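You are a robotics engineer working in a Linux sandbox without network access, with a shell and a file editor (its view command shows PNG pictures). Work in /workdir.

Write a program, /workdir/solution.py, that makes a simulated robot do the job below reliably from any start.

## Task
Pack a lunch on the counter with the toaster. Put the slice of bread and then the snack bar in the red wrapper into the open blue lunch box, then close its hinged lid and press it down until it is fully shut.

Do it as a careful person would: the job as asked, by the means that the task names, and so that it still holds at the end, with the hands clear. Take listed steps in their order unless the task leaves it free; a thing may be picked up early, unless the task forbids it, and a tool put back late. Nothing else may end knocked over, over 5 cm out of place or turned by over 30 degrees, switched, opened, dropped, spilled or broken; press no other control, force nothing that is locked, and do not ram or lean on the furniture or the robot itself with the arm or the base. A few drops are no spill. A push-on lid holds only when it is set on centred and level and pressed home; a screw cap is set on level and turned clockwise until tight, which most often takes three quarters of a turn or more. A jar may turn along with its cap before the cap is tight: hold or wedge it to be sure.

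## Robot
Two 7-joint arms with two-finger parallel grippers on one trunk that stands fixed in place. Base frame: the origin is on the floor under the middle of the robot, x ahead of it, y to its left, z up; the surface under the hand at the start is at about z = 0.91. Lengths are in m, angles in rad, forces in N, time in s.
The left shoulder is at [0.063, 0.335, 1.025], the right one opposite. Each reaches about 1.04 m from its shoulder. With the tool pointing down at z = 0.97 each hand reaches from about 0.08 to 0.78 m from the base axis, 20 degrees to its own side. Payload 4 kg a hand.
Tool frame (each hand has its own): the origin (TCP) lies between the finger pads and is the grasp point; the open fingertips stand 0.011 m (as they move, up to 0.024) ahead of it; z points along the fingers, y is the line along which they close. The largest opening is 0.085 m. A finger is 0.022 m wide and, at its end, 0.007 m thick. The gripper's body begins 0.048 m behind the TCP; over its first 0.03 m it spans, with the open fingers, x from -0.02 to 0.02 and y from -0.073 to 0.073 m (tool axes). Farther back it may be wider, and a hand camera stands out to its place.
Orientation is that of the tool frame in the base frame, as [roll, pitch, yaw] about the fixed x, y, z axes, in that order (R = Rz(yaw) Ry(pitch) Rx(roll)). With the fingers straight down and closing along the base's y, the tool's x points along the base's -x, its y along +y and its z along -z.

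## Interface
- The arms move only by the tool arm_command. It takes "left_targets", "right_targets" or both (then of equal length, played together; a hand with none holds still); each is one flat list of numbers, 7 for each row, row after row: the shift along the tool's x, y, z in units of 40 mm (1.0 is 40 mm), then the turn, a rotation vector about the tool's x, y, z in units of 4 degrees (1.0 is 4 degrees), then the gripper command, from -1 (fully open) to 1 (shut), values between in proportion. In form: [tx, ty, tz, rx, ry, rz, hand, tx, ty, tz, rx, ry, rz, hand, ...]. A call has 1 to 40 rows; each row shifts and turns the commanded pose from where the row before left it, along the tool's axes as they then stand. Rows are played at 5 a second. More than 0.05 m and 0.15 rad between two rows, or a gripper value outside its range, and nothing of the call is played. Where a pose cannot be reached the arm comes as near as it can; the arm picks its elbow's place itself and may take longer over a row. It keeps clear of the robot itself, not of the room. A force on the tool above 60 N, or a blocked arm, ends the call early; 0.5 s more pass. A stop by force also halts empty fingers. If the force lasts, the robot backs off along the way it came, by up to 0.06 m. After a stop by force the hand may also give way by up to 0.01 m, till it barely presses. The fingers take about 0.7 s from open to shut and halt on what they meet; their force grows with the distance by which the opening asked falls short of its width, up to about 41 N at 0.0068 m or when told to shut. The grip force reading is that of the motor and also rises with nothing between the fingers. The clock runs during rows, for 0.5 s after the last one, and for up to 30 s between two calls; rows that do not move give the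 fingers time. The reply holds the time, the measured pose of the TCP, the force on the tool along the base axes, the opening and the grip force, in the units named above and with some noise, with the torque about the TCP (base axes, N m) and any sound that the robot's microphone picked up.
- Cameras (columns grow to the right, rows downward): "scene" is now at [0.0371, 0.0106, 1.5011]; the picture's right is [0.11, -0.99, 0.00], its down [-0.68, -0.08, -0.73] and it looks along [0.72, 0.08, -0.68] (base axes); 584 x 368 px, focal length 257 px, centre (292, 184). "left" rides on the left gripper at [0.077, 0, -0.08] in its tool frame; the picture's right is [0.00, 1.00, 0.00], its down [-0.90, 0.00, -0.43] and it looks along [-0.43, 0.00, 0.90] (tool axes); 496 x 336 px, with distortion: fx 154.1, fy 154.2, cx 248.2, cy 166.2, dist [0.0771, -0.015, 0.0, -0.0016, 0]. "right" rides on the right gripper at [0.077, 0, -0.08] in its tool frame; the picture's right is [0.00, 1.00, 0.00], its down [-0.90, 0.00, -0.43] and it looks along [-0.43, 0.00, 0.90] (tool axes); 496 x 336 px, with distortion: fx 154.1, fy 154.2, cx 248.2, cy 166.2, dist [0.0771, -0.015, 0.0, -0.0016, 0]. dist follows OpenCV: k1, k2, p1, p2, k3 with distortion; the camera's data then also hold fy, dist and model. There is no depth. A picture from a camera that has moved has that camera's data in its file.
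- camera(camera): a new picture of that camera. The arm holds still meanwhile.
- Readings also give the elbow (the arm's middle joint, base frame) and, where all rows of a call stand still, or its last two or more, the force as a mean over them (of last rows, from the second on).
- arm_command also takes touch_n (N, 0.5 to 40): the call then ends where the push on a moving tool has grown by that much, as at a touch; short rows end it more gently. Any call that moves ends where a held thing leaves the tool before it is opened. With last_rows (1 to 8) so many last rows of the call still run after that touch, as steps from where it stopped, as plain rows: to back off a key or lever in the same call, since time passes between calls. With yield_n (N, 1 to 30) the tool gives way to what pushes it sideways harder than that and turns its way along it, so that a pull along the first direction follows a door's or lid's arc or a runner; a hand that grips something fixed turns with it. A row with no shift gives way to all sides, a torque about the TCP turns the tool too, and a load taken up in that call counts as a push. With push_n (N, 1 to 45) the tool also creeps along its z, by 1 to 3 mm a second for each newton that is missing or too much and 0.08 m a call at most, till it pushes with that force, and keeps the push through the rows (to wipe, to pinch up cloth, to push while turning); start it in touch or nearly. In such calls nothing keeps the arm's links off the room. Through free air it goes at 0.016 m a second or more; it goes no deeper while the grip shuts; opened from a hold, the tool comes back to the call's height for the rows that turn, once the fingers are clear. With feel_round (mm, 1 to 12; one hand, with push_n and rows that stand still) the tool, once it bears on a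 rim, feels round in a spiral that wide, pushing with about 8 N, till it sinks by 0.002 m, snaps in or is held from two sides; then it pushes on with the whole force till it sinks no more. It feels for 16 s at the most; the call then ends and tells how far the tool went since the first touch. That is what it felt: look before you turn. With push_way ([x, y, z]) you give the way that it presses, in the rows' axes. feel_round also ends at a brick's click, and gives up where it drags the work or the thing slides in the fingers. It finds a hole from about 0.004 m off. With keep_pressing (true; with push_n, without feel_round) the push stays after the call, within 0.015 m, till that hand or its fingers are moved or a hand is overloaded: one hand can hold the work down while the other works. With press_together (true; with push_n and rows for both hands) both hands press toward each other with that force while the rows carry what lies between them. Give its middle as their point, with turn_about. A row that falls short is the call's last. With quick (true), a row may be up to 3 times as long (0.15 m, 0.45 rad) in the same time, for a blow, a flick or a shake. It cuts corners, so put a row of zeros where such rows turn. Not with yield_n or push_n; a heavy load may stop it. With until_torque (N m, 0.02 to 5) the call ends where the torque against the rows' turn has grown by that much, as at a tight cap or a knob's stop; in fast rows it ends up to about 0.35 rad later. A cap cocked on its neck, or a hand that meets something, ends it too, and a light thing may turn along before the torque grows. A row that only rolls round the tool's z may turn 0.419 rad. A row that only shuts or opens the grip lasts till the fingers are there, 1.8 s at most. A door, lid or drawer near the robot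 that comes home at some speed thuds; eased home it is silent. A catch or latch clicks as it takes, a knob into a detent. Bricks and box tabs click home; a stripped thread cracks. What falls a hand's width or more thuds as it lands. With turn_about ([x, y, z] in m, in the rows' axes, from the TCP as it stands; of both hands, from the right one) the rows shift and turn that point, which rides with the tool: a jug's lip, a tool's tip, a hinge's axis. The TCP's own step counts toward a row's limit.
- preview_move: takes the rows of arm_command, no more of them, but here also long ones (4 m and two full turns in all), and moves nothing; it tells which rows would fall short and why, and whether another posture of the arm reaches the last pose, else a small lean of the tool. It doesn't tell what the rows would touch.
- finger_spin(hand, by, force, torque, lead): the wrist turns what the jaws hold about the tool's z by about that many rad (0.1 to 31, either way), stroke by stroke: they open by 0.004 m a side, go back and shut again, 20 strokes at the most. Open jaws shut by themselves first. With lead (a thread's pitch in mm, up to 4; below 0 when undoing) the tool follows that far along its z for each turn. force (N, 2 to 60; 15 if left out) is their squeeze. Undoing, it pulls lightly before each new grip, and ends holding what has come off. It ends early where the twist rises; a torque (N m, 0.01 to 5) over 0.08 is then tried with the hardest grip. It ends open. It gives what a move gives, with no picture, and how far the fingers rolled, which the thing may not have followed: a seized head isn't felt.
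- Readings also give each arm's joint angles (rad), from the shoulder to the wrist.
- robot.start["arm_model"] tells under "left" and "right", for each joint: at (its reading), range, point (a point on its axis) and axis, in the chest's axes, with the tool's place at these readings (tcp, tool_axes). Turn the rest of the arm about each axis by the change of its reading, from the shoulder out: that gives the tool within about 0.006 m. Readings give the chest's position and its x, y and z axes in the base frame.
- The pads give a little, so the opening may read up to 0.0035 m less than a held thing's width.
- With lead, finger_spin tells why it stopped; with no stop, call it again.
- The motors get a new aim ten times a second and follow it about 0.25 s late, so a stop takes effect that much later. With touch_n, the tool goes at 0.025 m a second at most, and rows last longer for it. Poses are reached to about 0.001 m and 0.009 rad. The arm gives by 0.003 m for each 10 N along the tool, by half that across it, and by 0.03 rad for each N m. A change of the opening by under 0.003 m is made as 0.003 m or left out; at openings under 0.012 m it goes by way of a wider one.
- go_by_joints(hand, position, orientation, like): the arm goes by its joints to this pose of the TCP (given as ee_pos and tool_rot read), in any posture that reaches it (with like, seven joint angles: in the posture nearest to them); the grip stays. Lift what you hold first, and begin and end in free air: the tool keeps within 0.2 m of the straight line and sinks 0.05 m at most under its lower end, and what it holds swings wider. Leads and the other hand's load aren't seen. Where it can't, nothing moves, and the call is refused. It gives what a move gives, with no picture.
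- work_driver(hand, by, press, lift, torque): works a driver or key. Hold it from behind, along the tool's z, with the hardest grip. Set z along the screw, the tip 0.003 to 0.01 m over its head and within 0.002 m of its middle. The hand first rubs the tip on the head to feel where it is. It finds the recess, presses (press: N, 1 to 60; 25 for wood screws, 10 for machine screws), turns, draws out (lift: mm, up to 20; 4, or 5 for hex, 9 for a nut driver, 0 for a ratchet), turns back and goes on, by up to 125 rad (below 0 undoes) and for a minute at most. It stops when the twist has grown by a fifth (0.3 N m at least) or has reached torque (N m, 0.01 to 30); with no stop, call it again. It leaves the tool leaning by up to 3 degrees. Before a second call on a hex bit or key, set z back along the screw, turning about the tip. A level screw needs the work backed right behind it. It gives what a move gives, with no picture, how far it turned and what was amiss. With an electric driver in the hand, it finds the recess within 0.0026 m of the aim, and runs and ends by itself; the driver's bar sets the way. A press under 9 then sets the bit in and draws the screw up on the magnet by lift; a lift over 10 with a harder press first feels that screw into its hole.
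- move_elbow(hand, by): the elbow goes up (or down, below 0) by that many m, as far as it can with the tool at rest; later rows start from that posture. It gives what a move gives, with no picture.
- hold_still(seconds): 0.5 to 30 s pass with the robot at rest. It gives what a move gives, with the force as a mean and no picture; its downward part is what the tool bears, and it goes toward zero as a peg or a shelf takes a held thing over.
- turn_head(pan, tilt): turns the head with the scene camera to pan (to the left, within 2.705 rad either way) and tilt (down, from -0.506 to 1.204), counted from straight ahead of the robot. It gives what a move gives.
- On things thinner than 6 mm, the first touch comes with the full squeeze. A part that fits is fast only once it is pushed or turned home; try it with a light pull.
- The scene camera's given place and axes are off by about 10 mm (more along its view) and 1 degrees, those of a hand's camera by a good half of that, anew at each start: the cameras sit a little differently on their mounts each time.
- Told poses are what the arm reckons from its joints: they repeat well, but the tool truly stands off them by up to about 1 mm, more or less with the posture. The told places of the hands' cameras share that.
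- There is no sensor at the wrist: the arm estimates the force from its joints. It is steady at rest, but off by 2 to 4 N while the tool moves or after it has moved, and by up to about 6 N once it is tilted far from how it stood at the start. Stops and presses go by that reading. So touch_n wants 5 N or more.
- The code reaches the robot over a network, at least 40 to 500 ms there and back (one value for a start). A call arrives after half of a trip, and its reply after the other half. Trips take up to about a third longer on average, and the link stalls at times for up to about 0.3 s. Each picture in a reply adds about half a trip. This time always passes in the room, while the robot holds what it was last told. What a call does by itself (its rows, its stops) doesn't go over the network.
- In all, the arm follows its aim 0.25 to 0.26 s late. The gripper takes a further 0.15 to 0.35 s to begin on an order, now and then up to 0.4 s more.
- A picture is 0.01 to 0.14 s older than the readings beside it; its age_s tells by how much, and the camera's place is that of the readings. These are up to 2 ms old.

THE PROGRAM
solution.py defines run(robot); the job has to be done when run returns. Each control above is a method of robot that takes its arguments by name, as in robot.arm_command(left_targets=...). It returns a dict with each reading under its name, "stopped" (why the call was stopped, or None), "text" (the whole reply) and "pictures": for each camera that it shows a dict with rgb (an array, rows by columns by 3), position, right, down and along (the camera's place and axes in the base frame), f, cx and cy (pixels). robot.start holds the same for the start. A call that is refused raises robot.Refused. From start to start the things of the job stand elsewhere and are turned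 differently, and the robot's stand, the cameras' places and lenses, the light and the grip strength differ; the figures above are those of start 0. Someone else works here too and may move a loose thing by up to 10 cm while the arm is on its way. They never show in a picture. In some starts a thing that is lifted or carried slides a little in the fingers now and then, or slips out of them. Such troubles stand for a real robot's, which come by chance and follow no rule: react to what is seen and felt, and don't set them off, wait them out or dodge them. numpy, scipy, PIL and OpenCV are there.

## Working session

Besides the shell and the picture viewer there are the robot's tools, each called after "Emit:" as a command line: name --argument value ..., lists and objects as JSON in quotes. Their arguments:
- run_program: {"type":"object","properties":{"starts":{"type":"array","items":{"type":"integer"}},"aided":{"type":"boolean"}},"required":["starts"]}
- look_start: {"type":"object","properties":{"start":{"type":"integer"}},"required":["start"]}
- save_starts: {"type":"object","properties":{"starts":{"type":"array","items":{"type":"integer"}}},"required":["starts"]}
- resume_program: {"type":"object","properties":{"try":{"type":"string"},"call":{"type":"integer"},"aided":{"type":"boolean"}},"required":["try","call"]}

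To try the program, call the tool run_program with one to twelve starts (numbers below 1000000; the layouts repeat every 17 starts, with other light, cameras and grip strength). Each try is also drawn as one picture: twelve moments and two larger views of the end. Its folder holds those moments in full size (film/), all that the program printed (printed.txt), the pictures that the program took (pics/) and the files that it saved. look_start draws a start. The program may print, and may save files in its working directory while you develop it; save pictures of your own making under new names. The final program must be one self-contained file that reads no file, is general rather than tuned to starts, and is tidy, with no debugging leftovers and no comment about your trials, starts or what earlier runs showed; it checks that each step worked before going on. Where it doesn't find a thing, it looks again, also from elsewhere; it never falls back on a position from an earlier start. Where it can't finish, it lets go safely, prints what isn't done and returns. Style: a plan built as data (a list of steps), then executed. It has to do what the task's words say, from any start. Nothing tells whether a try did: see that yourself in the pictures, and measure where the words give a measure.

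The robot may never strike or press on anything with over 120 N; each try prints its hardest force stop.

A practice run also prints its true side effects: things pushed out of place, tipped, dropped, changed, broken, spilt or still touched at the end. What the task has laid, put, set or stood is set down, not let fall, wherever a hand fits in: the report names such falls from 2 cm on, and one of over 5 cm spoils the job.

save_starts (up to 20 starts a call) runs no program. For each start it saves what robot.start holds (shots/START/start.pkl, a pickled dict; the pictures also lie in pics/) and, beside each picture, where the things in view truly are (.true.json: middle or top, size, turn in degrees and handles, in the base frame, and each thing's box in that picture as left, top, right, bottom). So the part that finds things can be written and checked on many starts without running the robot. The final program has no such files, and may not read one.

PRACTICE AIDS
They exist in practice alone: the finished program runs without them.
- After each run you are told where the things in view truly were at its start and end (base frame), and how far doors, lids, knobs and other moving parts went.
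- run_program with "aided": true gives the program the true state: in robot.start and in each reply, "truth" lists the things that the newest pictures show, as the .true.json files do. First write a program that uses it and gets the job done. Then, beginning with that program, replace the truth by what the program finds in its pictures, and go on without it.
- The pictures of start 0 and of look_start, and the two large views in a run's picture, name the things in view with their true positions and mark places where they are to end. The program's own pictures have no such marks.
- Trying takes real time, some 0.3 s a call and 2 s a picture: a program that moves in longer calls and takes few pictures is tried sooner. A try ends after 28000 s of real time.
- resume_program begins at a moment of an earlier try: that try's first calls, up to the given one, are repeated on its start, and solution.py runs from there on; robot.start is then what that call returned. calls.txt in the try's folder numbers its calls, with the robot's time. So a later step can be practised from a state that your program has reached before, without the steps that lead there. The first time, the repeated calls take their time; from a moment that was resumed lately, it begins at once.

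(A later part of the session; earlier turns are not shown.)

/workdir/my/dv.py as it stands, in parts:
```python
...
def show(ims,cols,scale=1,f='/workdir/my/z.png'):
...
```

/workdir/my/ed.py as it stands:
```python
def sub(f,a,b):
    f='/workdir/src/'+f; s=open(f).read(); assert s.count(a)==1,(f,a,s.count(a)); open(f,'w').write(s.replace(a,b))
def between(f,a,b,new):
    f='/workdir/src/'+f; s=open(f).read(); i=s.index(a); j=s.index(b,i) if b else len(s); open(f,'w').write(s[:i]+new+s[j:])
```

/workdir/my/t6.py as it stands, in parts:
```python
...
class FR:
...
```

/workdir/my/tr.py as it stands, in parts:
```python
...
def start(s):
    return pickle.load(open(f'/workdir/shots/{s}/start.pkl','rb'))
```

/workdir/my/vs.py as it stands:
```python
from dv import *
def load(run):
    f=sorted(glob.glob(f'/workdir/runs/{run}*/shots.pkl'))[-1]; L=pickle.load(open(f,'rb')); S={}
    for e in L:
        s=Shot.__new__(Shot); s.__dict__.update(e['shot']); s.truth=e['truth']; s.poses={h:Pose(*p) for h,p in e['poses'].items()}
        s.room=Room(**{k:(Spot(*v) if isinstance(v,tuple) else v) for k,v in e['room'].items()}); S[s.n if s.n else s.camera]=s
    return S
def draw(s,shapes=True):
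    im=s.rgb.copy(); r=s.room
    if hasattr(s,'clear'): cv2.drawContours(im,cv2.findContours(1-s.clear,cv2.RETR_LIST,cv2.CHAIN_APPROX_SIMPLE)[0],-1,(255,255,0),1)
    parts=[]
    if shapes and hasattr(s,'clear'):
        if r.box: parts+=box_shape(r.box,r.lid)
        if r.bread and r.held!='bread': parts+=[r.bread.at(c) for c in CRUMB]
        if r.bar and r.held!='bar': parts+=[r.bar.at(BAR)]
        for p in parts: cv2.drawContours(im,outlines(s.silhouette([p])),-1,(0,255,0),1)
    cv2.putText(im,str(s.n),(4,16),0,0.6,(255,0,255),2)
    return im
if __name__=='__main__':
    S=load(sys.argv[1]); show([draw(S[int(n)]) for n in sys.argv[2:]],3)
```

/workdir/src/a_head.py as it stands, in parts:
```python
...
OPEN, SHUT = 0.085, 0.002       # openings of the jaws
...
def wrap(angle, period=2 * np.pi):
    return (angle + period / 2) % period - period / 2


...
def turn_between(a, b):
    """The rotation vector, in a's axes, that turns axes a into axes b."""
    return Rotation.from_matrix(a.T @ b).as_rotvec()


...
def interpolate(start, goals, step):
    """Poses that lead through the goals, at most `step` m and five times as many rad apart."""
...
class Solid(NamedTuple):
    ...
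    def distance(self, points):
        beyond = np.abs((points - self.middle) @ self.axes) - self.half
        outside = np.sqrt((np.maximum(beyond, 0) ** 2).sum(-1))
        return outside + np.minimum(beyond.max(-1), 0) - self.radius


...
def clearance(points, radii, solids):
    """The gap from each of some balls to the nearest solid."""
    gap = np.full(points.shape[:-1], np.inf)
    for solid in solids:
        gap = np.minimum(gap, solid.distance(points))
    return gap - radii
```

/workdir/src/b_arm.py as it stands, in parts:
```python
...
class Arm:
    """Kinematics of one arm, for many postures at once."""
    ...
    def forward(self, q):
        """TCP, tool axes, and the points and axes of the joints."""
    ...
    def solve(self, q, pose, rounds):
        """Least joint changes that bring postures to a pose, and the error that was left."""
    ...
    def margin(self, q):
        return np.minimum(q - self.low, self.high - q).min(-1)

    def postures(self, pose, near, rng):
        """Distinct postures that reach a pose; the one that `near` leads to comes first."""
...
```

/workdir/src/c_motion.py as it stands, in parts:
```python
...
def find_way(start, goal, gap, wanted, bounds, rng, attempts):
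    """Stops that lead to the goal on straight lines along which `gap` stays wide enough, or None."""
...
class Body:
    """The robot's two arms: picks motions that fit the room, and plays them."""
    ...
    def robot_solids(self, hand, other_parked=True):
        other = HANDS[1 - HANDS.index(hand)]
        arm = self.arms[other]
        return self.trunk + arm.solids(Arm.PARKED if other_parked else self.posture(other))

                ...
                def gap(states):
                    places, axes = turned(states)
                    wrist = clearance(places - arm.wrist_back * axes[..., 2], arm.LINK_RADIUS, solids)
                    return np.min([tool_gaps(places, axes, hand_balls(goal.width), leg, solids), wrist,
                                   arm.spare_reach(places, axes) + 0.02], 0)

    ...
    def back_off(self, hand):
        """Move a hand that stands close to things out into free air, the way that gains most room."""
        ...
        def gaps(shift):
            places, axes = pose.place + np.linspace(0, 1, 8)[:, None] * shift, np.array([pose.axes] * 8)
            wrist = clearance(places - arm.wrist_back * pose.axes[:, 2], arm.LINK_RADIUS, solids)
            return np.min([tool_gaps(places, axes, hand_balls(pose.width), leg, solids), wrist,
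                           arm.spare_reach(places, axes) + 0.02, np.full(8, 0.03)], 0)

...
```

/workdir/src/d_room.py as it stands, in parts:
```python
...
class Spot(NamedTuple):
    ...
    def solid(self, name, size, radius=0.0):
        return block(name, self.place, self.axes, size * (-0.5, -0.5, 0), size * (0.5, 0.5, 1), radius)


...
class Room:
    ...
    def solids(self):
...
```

View /workdir/my/z.png

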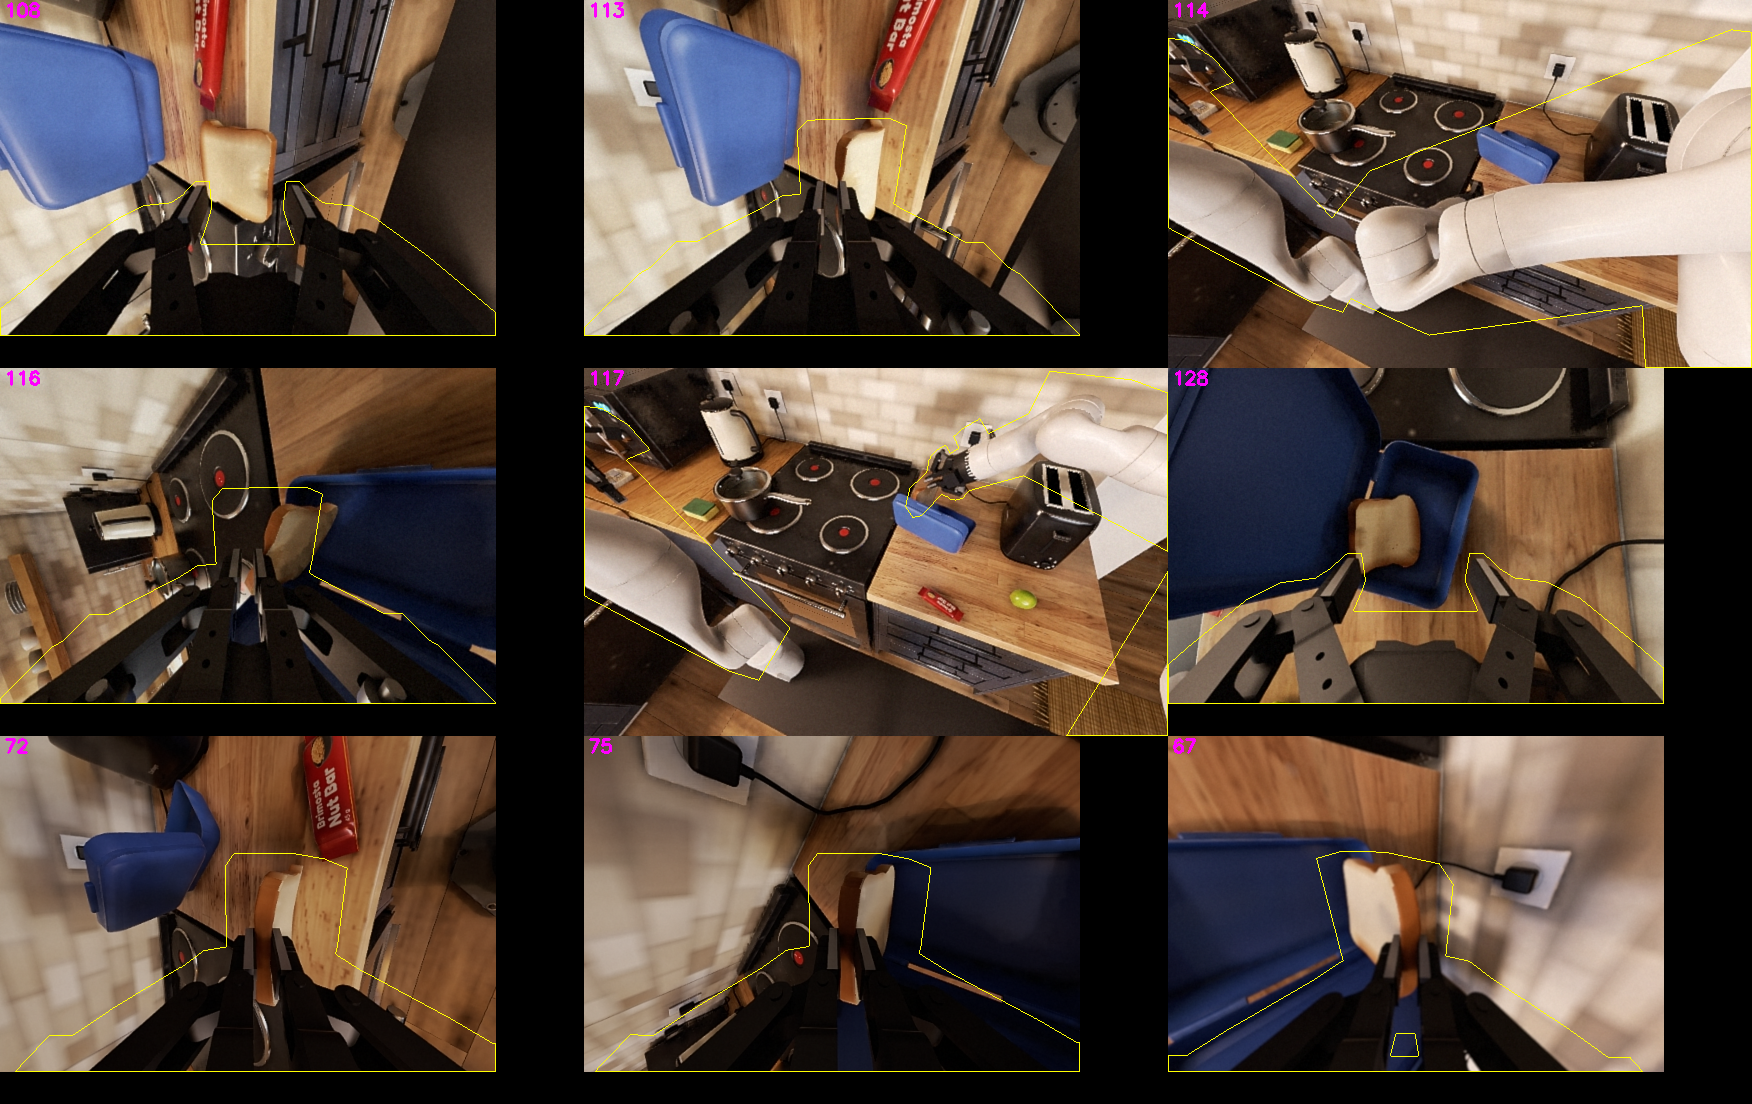

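```bash
cd /workdir/my; export OMP_NUM_THREADS=1; ls ../runs/020_start6/film ../runs/020_start6/pics | head -30; cat ../runs/020_start6/pics/145*.json | head -50;  python3 - <<'E'
from vs import *
U=load('020_start6')
for n in (145,146,154): print(n,U[n].poses['right'], U[n].room.toaster,U[n].room.corner)
fs=sorted(glob.glob('../runs/020_start6/film/*'))
show([draw(U[n],False) for n in (145,146,154)]+[cv2.resize(cv2.imread(f)[...,::-1],(584,438)) for f in fs[7:10]],3)
E
```

```text
../runs/020_start6/film:
00_0s.png
01_31s.png
02_67s.png
03_104s.png
04_130s.png
05_155s.png
06_190s.png
07_214s.png
08_268s.png
09_338s.png
10_356s.png
11_392s.png

../runs/020_start6/pics:
000_left.json
000_left.png
000_right.json
000_right.png
000_scene.json
000_scene.png
008_right.json
008_right.png
013_right.json
013_right.png
020_scene.json
020_scene.png
026_left.json
026_left.png
030_left.json
145 Pose(place=array([ 0.6681, -0.01  ,  1.0668]), axes=array([[-0.0002,  1.    , -0.0037],
       [ 0.8668,  0.002 ,  0.4986],
       [ 0.4986, -0.0031, -0.8668]]), width=0.085) Spot(place=array([ 0.7153, -0.198 ,  0.91  ]), yaw=0.0) Spot(place=array([0.328 , 0.2109, 0.91  ]), yaw=np.float64(0.0))
146 Pose(place=array([ 0.6681, -0.01  ,  1.0668]), axes=array([[-0.0002,  1.    , -0.0037],
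       [ 0.8668,  0.002 ,  0.4986],
       [ 0.4986, -0.0031, -0.8668]]), width=0.085) Spot(place=array([ 0.7153, -0.198 ,  0.91  ]), yaw=0.0) Spot(place=array([0.328 , 0.2109, 0.91  ]), yaw=np.float64(0.0))
154 Pose(place=array([ 0.1933, -0.7253,  1.1618]), axes=array([[ 0.9684,  0.2493,  0.0048],
       [ 0.2493, -0.9684, -0.0025],
       [ 0.004 ,  0.0036, -1.    ]]), width=0.085) Spot(place=array([ 0.7153, -0.198 ,  0.91  ]), yaw=0.0) Spot(place=array([0.328 , 0.2109, 0.91  ]), yaw=np.float64(0.0))cat: '../runs/020_start6/pics/145*.json': No such file or directory
```

View /workdir/my/z.png

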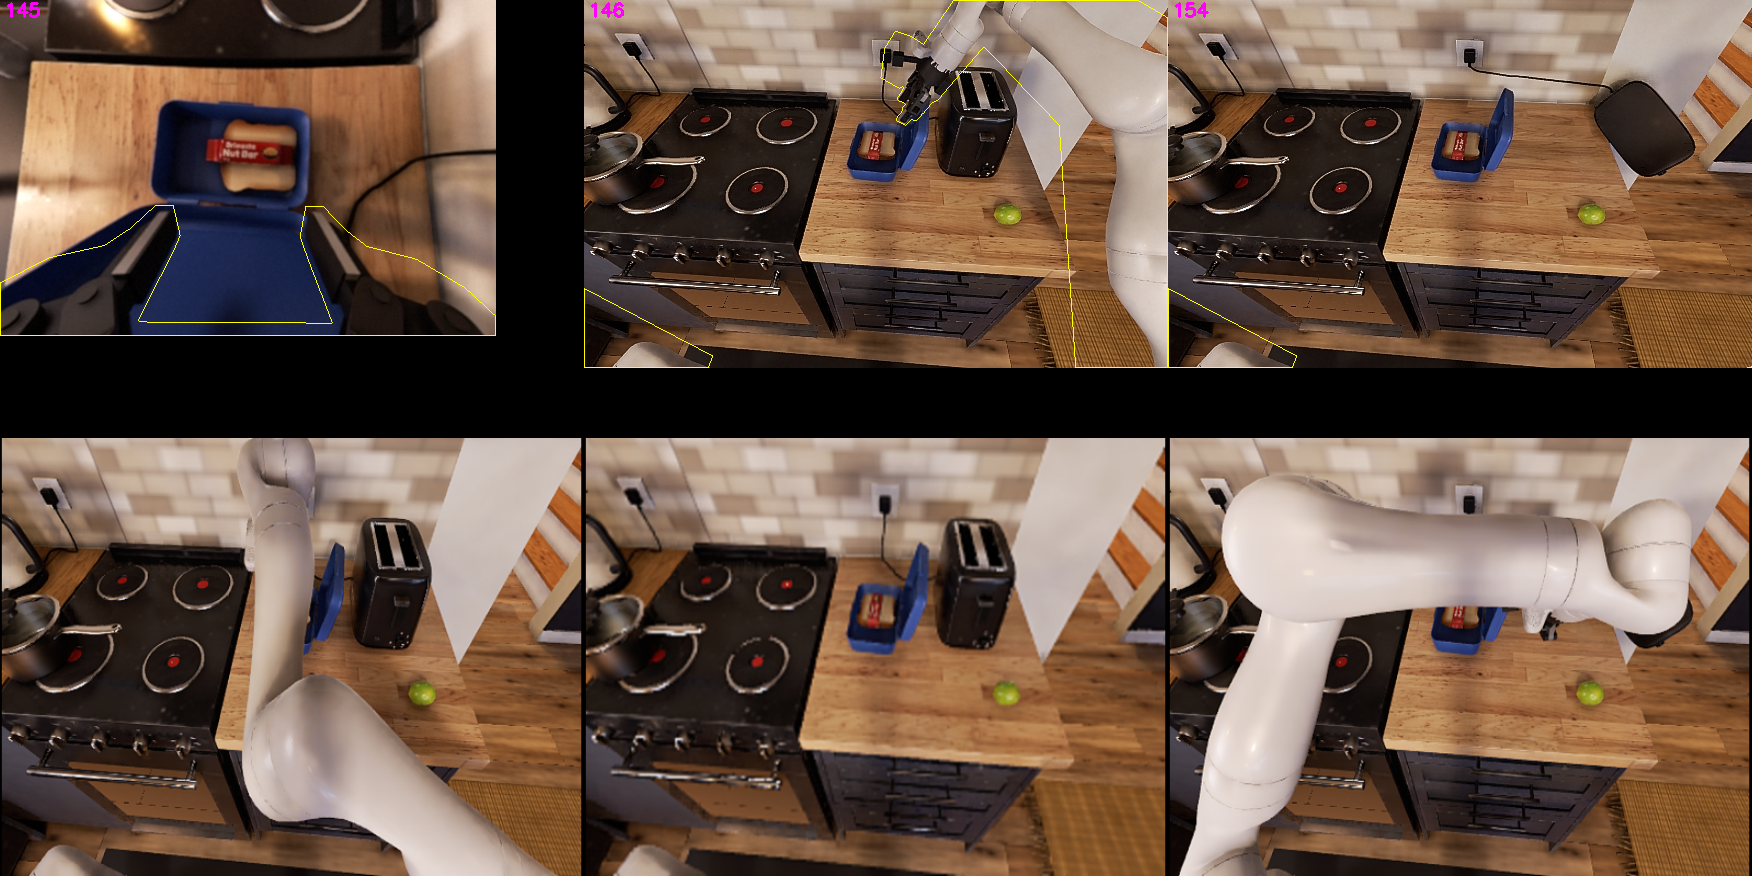

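```bash
cd /workdir/my; export OMP_NUM_THREADS=1; cat tr.py; cat > e2.py <<'E'
from vs import *
from t6 import FR,start
def posture_of(s,hand,arm):
    # scene shot: screens = left hand, left links, right hand, right links
    n=len(s.screens)//2; sc=s.screens[:n] if hand=='left' else s.screens[n:2*n]
    links=sc[-15:]; elbow=links[7][:8].mean(0)
    q=arm.postures(s.poses[hand],Arm.PARKED,np.random.default_rng(0))
    rng=np.random.default_rng(0); out=[]
    for q0 in q:
        f=lambda x:np.r_[(lambda t:np.r_[t[0][0]-s.poses[hand].place,0.3*turn_between(t[1][0],s.poses[hand].axes),t[2][0,3]-elbow])(arm.forward(x[None]))]
        r=least_squares(f,q0); 
        if r.cost<1e-6 and arm.margin(wrap(r.x))>0 and all(np.abs(wrap(r.x)-o).max()>0.1 for o in out): out.append(wrap(r.x))
    return out
if __name__=='__main__':
    U=load('020_start6'); s=U[146]; st=dict(start(6)); B=Body(FR(st),s.room); arm=B.arms['right']
    print(arm.low,arm.high)
    for q in posture_of(s,'right',arm):
        print('q',q)
        sol=s.room.solids()+B.robot_solids('right')
        print(arm.gap(q[None],OPEN,sol), arm.gap(np.linspace(q,Arm.PARKED,12),OPEN,sol))
E
python3 e2.py
```

```text
import json, pickle, numpy as np
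def truth(s):
    T={}
    for c in ('left','right','scene'):
        for t in json.load(open(f'/workdir/shots/{s}/pics/000_{c}.true.json'))['things']:
            T[t['name']]=t
    return T
def start(s):
    return pickle.load(open(f'/workdir/shots/{s}/start.pkl','rb'))
[-3.0543 -2.1991 -3.0543  0.0349 -3.0543 -2.042  -3.0543] [3.0543 2.1991 3.0543 2.5307 3.0543 2.042  3.0543]
q [ 0.1241  0.9061 -0.544   0.5831 -0.0523  1.4993  1.1382]
[0.0033] [ 0.0033 -0.0198 -0.0379 -0.0295 -0.0434 -0.0565 -0.052   0.0044  0.0672  0.1268  0.148   0.19  ]
```

```bash
cd /workdir/my; export OMP_NUM_THREADS=1; cat > e3.py <<'E'
from e2 import *
U=load('020_start6'); s=U[146]; st=dict(start(6)); B=Body(FR(st),s.room); arm=B.arms['right']
q=posture_of(s,'right',arm)[0]; p=s.poses['right']
st['right_ee_pos']=p.place; st['right_tool_rot']=Rotation.from_matrix(p.axes).as_euler('xyz'); st['right_joint angles']=q; st['left_joint angles']=Arm.PARKED
for so in s.room.solids():
    g=arm.gap(q[None],OPEN,[so])[0]
    if g<0.08: print(so.name,g)
got=[]
B.send=lambda h,poses:(got.append(poses[-1]),{'stopped':None})[1]
B.back_off('right'); print(got[0].place-p.place)
for pose in interpolate(p,got[:1],0.01): q=arm.solve(q[None],pose,3)[0][0]
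sol=s.room.solids()+B.robot_solids('right',False)
print(q,arm.gap(q[None],OPEN,sol))
for seed in range(6):
    stops=find_way(q,Arm.PARKED,lambda q: arm.gap(q,OPEN,sol),0.035,(arm.low+.15,arm.high-.15),np.random.default_rng(seed),1500)
    print(np.array(stops)); n=int(np.ceil(np.abs(stops[0]-q).max()/0.8)); line=np.linspace(q,q+(stops[0]-q)/n,6)
    print(arm.forward(line)[0].T, arm.gap(line,OPEN,[x for x in sol if x.name=='toaster']))
E
python3 e3.py; grep -n "try\|toaster" ../runs/020_start6/printed.txt | head
```

```text
cabinet 0.01808305706875806
toaster 0.0298759953789485
toaster 0.07206237133315341
lid 0.0033017003486801935
[-0.0496 -0.0241  0.0431]
[ 0.0345  0.7368 -0.5805  0.7952 -0.0925  1.465   1.1296] [-0.0251]
[[ 1.1442  0.3794  0.1514  1.4898 -0.0784  1.575   1.1122]
 [-0.0558 -0.233   0.0443  1.0582  0.0832  1.6721  1.3942]
 [-1.25    0.25    0.      1.2     0.      1.69    1.5   ]]
[[ 0.6185  0.5752  0.5314  0.4882  0.4461  0.4057]
 [-0.0341 -0.004   0.018   0.0326  0.0407  0.0431]
 [ 1.1099  1.0916  1.0758  1.0625  1.0517  1.0433]] [0.0495 0.0629 0.0778 0.1041 0.1346 0.1657]
[[-0.4162  0.5899 -0.9003  1.2607 -0.4974  1.5184  1.4888]
 [-0.8424  0.3043 -0.6175  1.6176 -0.4058  1.882   0.6885]
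 [-1.25    0.25    0.      1.2     0.      1.69    1.5   ]]
[[ 0.6185  0.5862  0.5525  0.5179  0.4828  0.4476]
 [-0.0341 -0.0424 -0.0494 -0.0554 -0.0604 -0.0646]
 [ 1.1099  1.1184  1.13    1.144   1.1596  1.176 ]] [0.0495 0.0467 0.0484 0.0543 0.0701 0.0946]
[[ 0.299   0.6793 -0.7557  1.0591 -0.0899  1.2499  0.5296]
 [ 0.5791  0.3752 -0.7992  1.4291 -0.1202  1.3925  0.8778]
 [-0.2694  0.2506 -0.3029  1.0332 -0.3678  1.8883  1.4127]
 [-1.25    0.25    0.      1.2     0.      1.69    1.5   ]]
[[ 0.6185  0.5882  0.5534  0.5145  0.4719  0.4259]
 [-0.0341  0.0117  0.0545  0.094   0.1297  0.1611]
 [ 1.1099  1.1073  1.1048  1.1025  1.1002  1.098 ]] [0.0495 0.074  0.0974 0.1308 0.1688 0.2061]
[[ 0.087   0.5253 -0.5109  1.3952 -0.4464  1.8862  1.5008]
 [-0.513   0.1343 -0.0275  1.7319 -0.1863  1.8889  1.629 ]
 [-1.25    0.25    0.      1.2     0.      1.69    1.5   ]]
[[ 0.6185  0.5461  0.474   0.4039  0.3373  0.2755]
 [-0.0341 -0.0297 -0.0326 -0.0416 -0.0552 -0.0721]
 [ 1.1099  1.0965  1.0904  1.0917  1.1004  1.1159]] [0.0495 0.0501 0.0584 0.0903 0.1279 0.1484]
[[-1.0463  0.8742 -0.8914  0.9256 -0.6126  1.4152  1.268 ]
 [-1.25    0.25    0.      1.2     0.      1.69    1.5   ]]
[[ 0.6185  0.6344  0.6482  0.6599  0.6692  0.6759]
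 [-0.0341 -0.0709 -0.1092 -0.1491 -0.1905 -0.2335]
 [ 1.1099  1.1121  1.1161  1.122   1.1296  1.139 ]] [ 0.0495  0.0207 -0.0062 -0.0018  0.0046  0.0129]
[[ 0.6648  0.5389 -0.5881  1.395  -0.5817  0.8157  1.793 ]
 [-0.5358  0.1231 -0.4369  1.2776 -0.0107  1.892   1.4091]
 [-1.25    0.25    0.      1.2     0.      1.69    1.5   ]]
[[ 0.6185  0.5559  0.4774  0.3883  0.294   0.1992]
 [-0.0341  0.0686  0.1547  0.222   0.2694  0.2974]
 [ 1.1099  1.1123  1.1145  1.1155  1.1142  1.1096]] [0.0495 0.1058 0.1773 0.2353 0.2785 0.3251]
```

```bash
cd /workdir/my; export OMP_NUM_THREADS=1; python3 - <<'E'
from ed import *
between('a_head.py','def clearance(',None,'''def gaps(points, radii, solids):
    """The gap from each group of balls to each solid."""
    return np.stack([(solid.distance(points) - radii).min(-1) for solid in solids], -1)
''')
E
grep -n "clearance" ../src/*.py; python3 - <<'E'
import json
T=json.load(open('/workdir/shots/3/pics/000_scene.true.json'))['things']
for t in T:
    if t['name'] in('slice of bread','snack bar','lunch box'): print(t)
E
ls /workdir/my; grep -il "dent\|crush\|spoil" -r /workdir/runs/*/printed.txt /workdir/my/*.md 2>/dev/null
```

```text
../src/b_arm.py:97:        return clearance(np.concatenate(balls, 1), self.LINK_RADIUS, solids).min(1)
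../src/b_arm.py:104:        hand = clearance(points, balls[:, 3], solids + [self.foot()]).min(1)
../src/c_motion.py:81:    gaps = [clearance(places[:, None] + balls[..., :3] @ axes.transpose(0, 2, 1), balls[..., 3], near).min(1)
../src/c_motion.py:179:                    wrist = clearance(places - arm.wrist_back * axes[..., 2], arm.LINK_RADIUS, solids)
../src/c_motion.py:299:            wrist = clearance(places - arm.wrist_back * pose.axes[:, 2], arm.LINK_RADIUS, solids)
../src/h_moves.py:31:        hidden = (clearance(rays, 0, solids).min(0) < 0).mean()
../src/j_job.py:105:                 if clearance(place[None] + 0.01 * UP, 0.08, others)[0] > 0]
{'name': 'slice of bread', 'centre': [0.386, 0.1, 0.917], 'corners': [[0.432, 0.049, 0.92], [0.435, 0.147, 0.917], [0.333, 0.143, 0.921], [0.335, 0.054, 0.92]], 'top_z': 0.923, 'box': [295, 181, 338, 221]}
{'name': 'lunch box', 'centre': [0.578, 0.032, 0.931], 'size': [0.21, 0.138, 0.043], 'yaw': 74.0, 'tilt': 0, 'foot_top_z': [0.91, 0.953], 'box': [334, 130, 392, 183]}
{'name': 'snack bar', 'centre': [0.317, -0.034, 0.921], 'size': [0.125, 0.034, 0.021], 'yaw': 72.0, 'tilt': 0, 'foot_top_z': [0.91, 0.931], 'box': [333, 218, 381, 254]}
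build.sh
c1.py
c2.py
c3.py
cam.py
dbg.py
dv.py
e1.py
e10.py
e2.py
e3.py
e4.py
e5.py
e6.py
e7.py
e8.py
e9.py
ed.py
grid0.png
grid1.png
k1.py
k2.py
k3.py
kin.py
last.sh
lib.py
o1.txt
o2.txt
q1.py
q2.py
q3.py
q4.py
q5.py
q6.py
q7.py
sheet.py
t1.py
t2.py
t3.py
t4.py
t5.py
t6.py
t_core.py
tr.py
vs.py
why.py
z.png
```

```bash
cd /workdir; tail -8 src/a_head.py; grep -n "clearance\|tool_gaps\|gaps" src/*.py
```

```text
    along = b - a
    axes = pointing(np.arctan2(along[1], along[0]), -np.arcsin(unit(along)[2]))
    return Solid(name, (a + b) / 2, UP * np.linalg.norm(along) / 2, axes, radius)


def gaps(points, radii, solids):
    """The gap from each group of balls to each solid."""
    return np.stack([(solid.distance(points) - radii).min(-1) for solid in solids], -1)
src/a_head.py:139:def gaps(points, radii, solids):
src/b_arm.py:97:        return clearance(np.concatenate(balls, 1), self.LINK_RADIUS, solids).min(1)
src/b_arm.py:104:        hand = clearance(points, balls[:, 3], solids + [self.foot()]).min(1)
src/c_motion.py:46:    end_gaps = np.minimum(gap(ends) - 0.003, wanted)
src/c_motion.py:51:        return (gap(states) >= np.minimum((end_gaps + 0.05 * from_ends).min(1), wanted)).all()
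src/c_motion.py:76:def tool_gaps(places, axes, hand, leg, solids):
src/c_motion.py:81:    gaps = [clearance(places[:, None] + balls[..., :3] @ axes.transpose(0, 2, 1), balls[..., 3], near).min(1)
src/c_motion.py:84:        gaps[2] += max(0, 0.006 - gaps[2][0])
src/c_motion.py:85:    return np.min(gaps, 0)
src/c_motion.py:160:            gaps = tool_gaps(np.array([p.place for p in way]), np.array([p.axes for p in way]),
src/c_motion.py:162:            if gaps[1:].min() < 0.003:
src/c_motion.py:164:            pose, cost = way[-1], cost + shortfall(gaps[1:].min(), 0.02)
src/c_motion.py:179:                    wrist = clearance(places - arm.wrist_back * axes[..., 2], arm.LINK_RADIUS, solids)
src/c_motion.py:180:                    return np.min([tool_gaps(places, axes, hand_balls(goal.width), leg, solids), wrist,
src/c_motion.py:297:        def gaps(shift):
src/c_motion.py:299:            wrist = clearance(places - arm.wrist_back * pose.axes[:, 2], arm.LINK_RADIUS, solids)
src/c_motion.py:300:            return np.min([tool_gaps(places, axes, hand_balls(pose.width), leg, solids), wrist,
src/c_motion.py:303:        if gaps(UP)[0] < 0.03:
src/c_motion.py:306:            goal = pose.shifted(max(ways, key=lambda shift: gaps(shift).sum()))
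src/h_moves.py:31:        hidden = (clearance(rays, 0, solids).min(0) < 0).mean()
src/j_job.py:105:                 if clearance(place[None] + 0.01 * UP, 0.08, others)[0] > 0]
```

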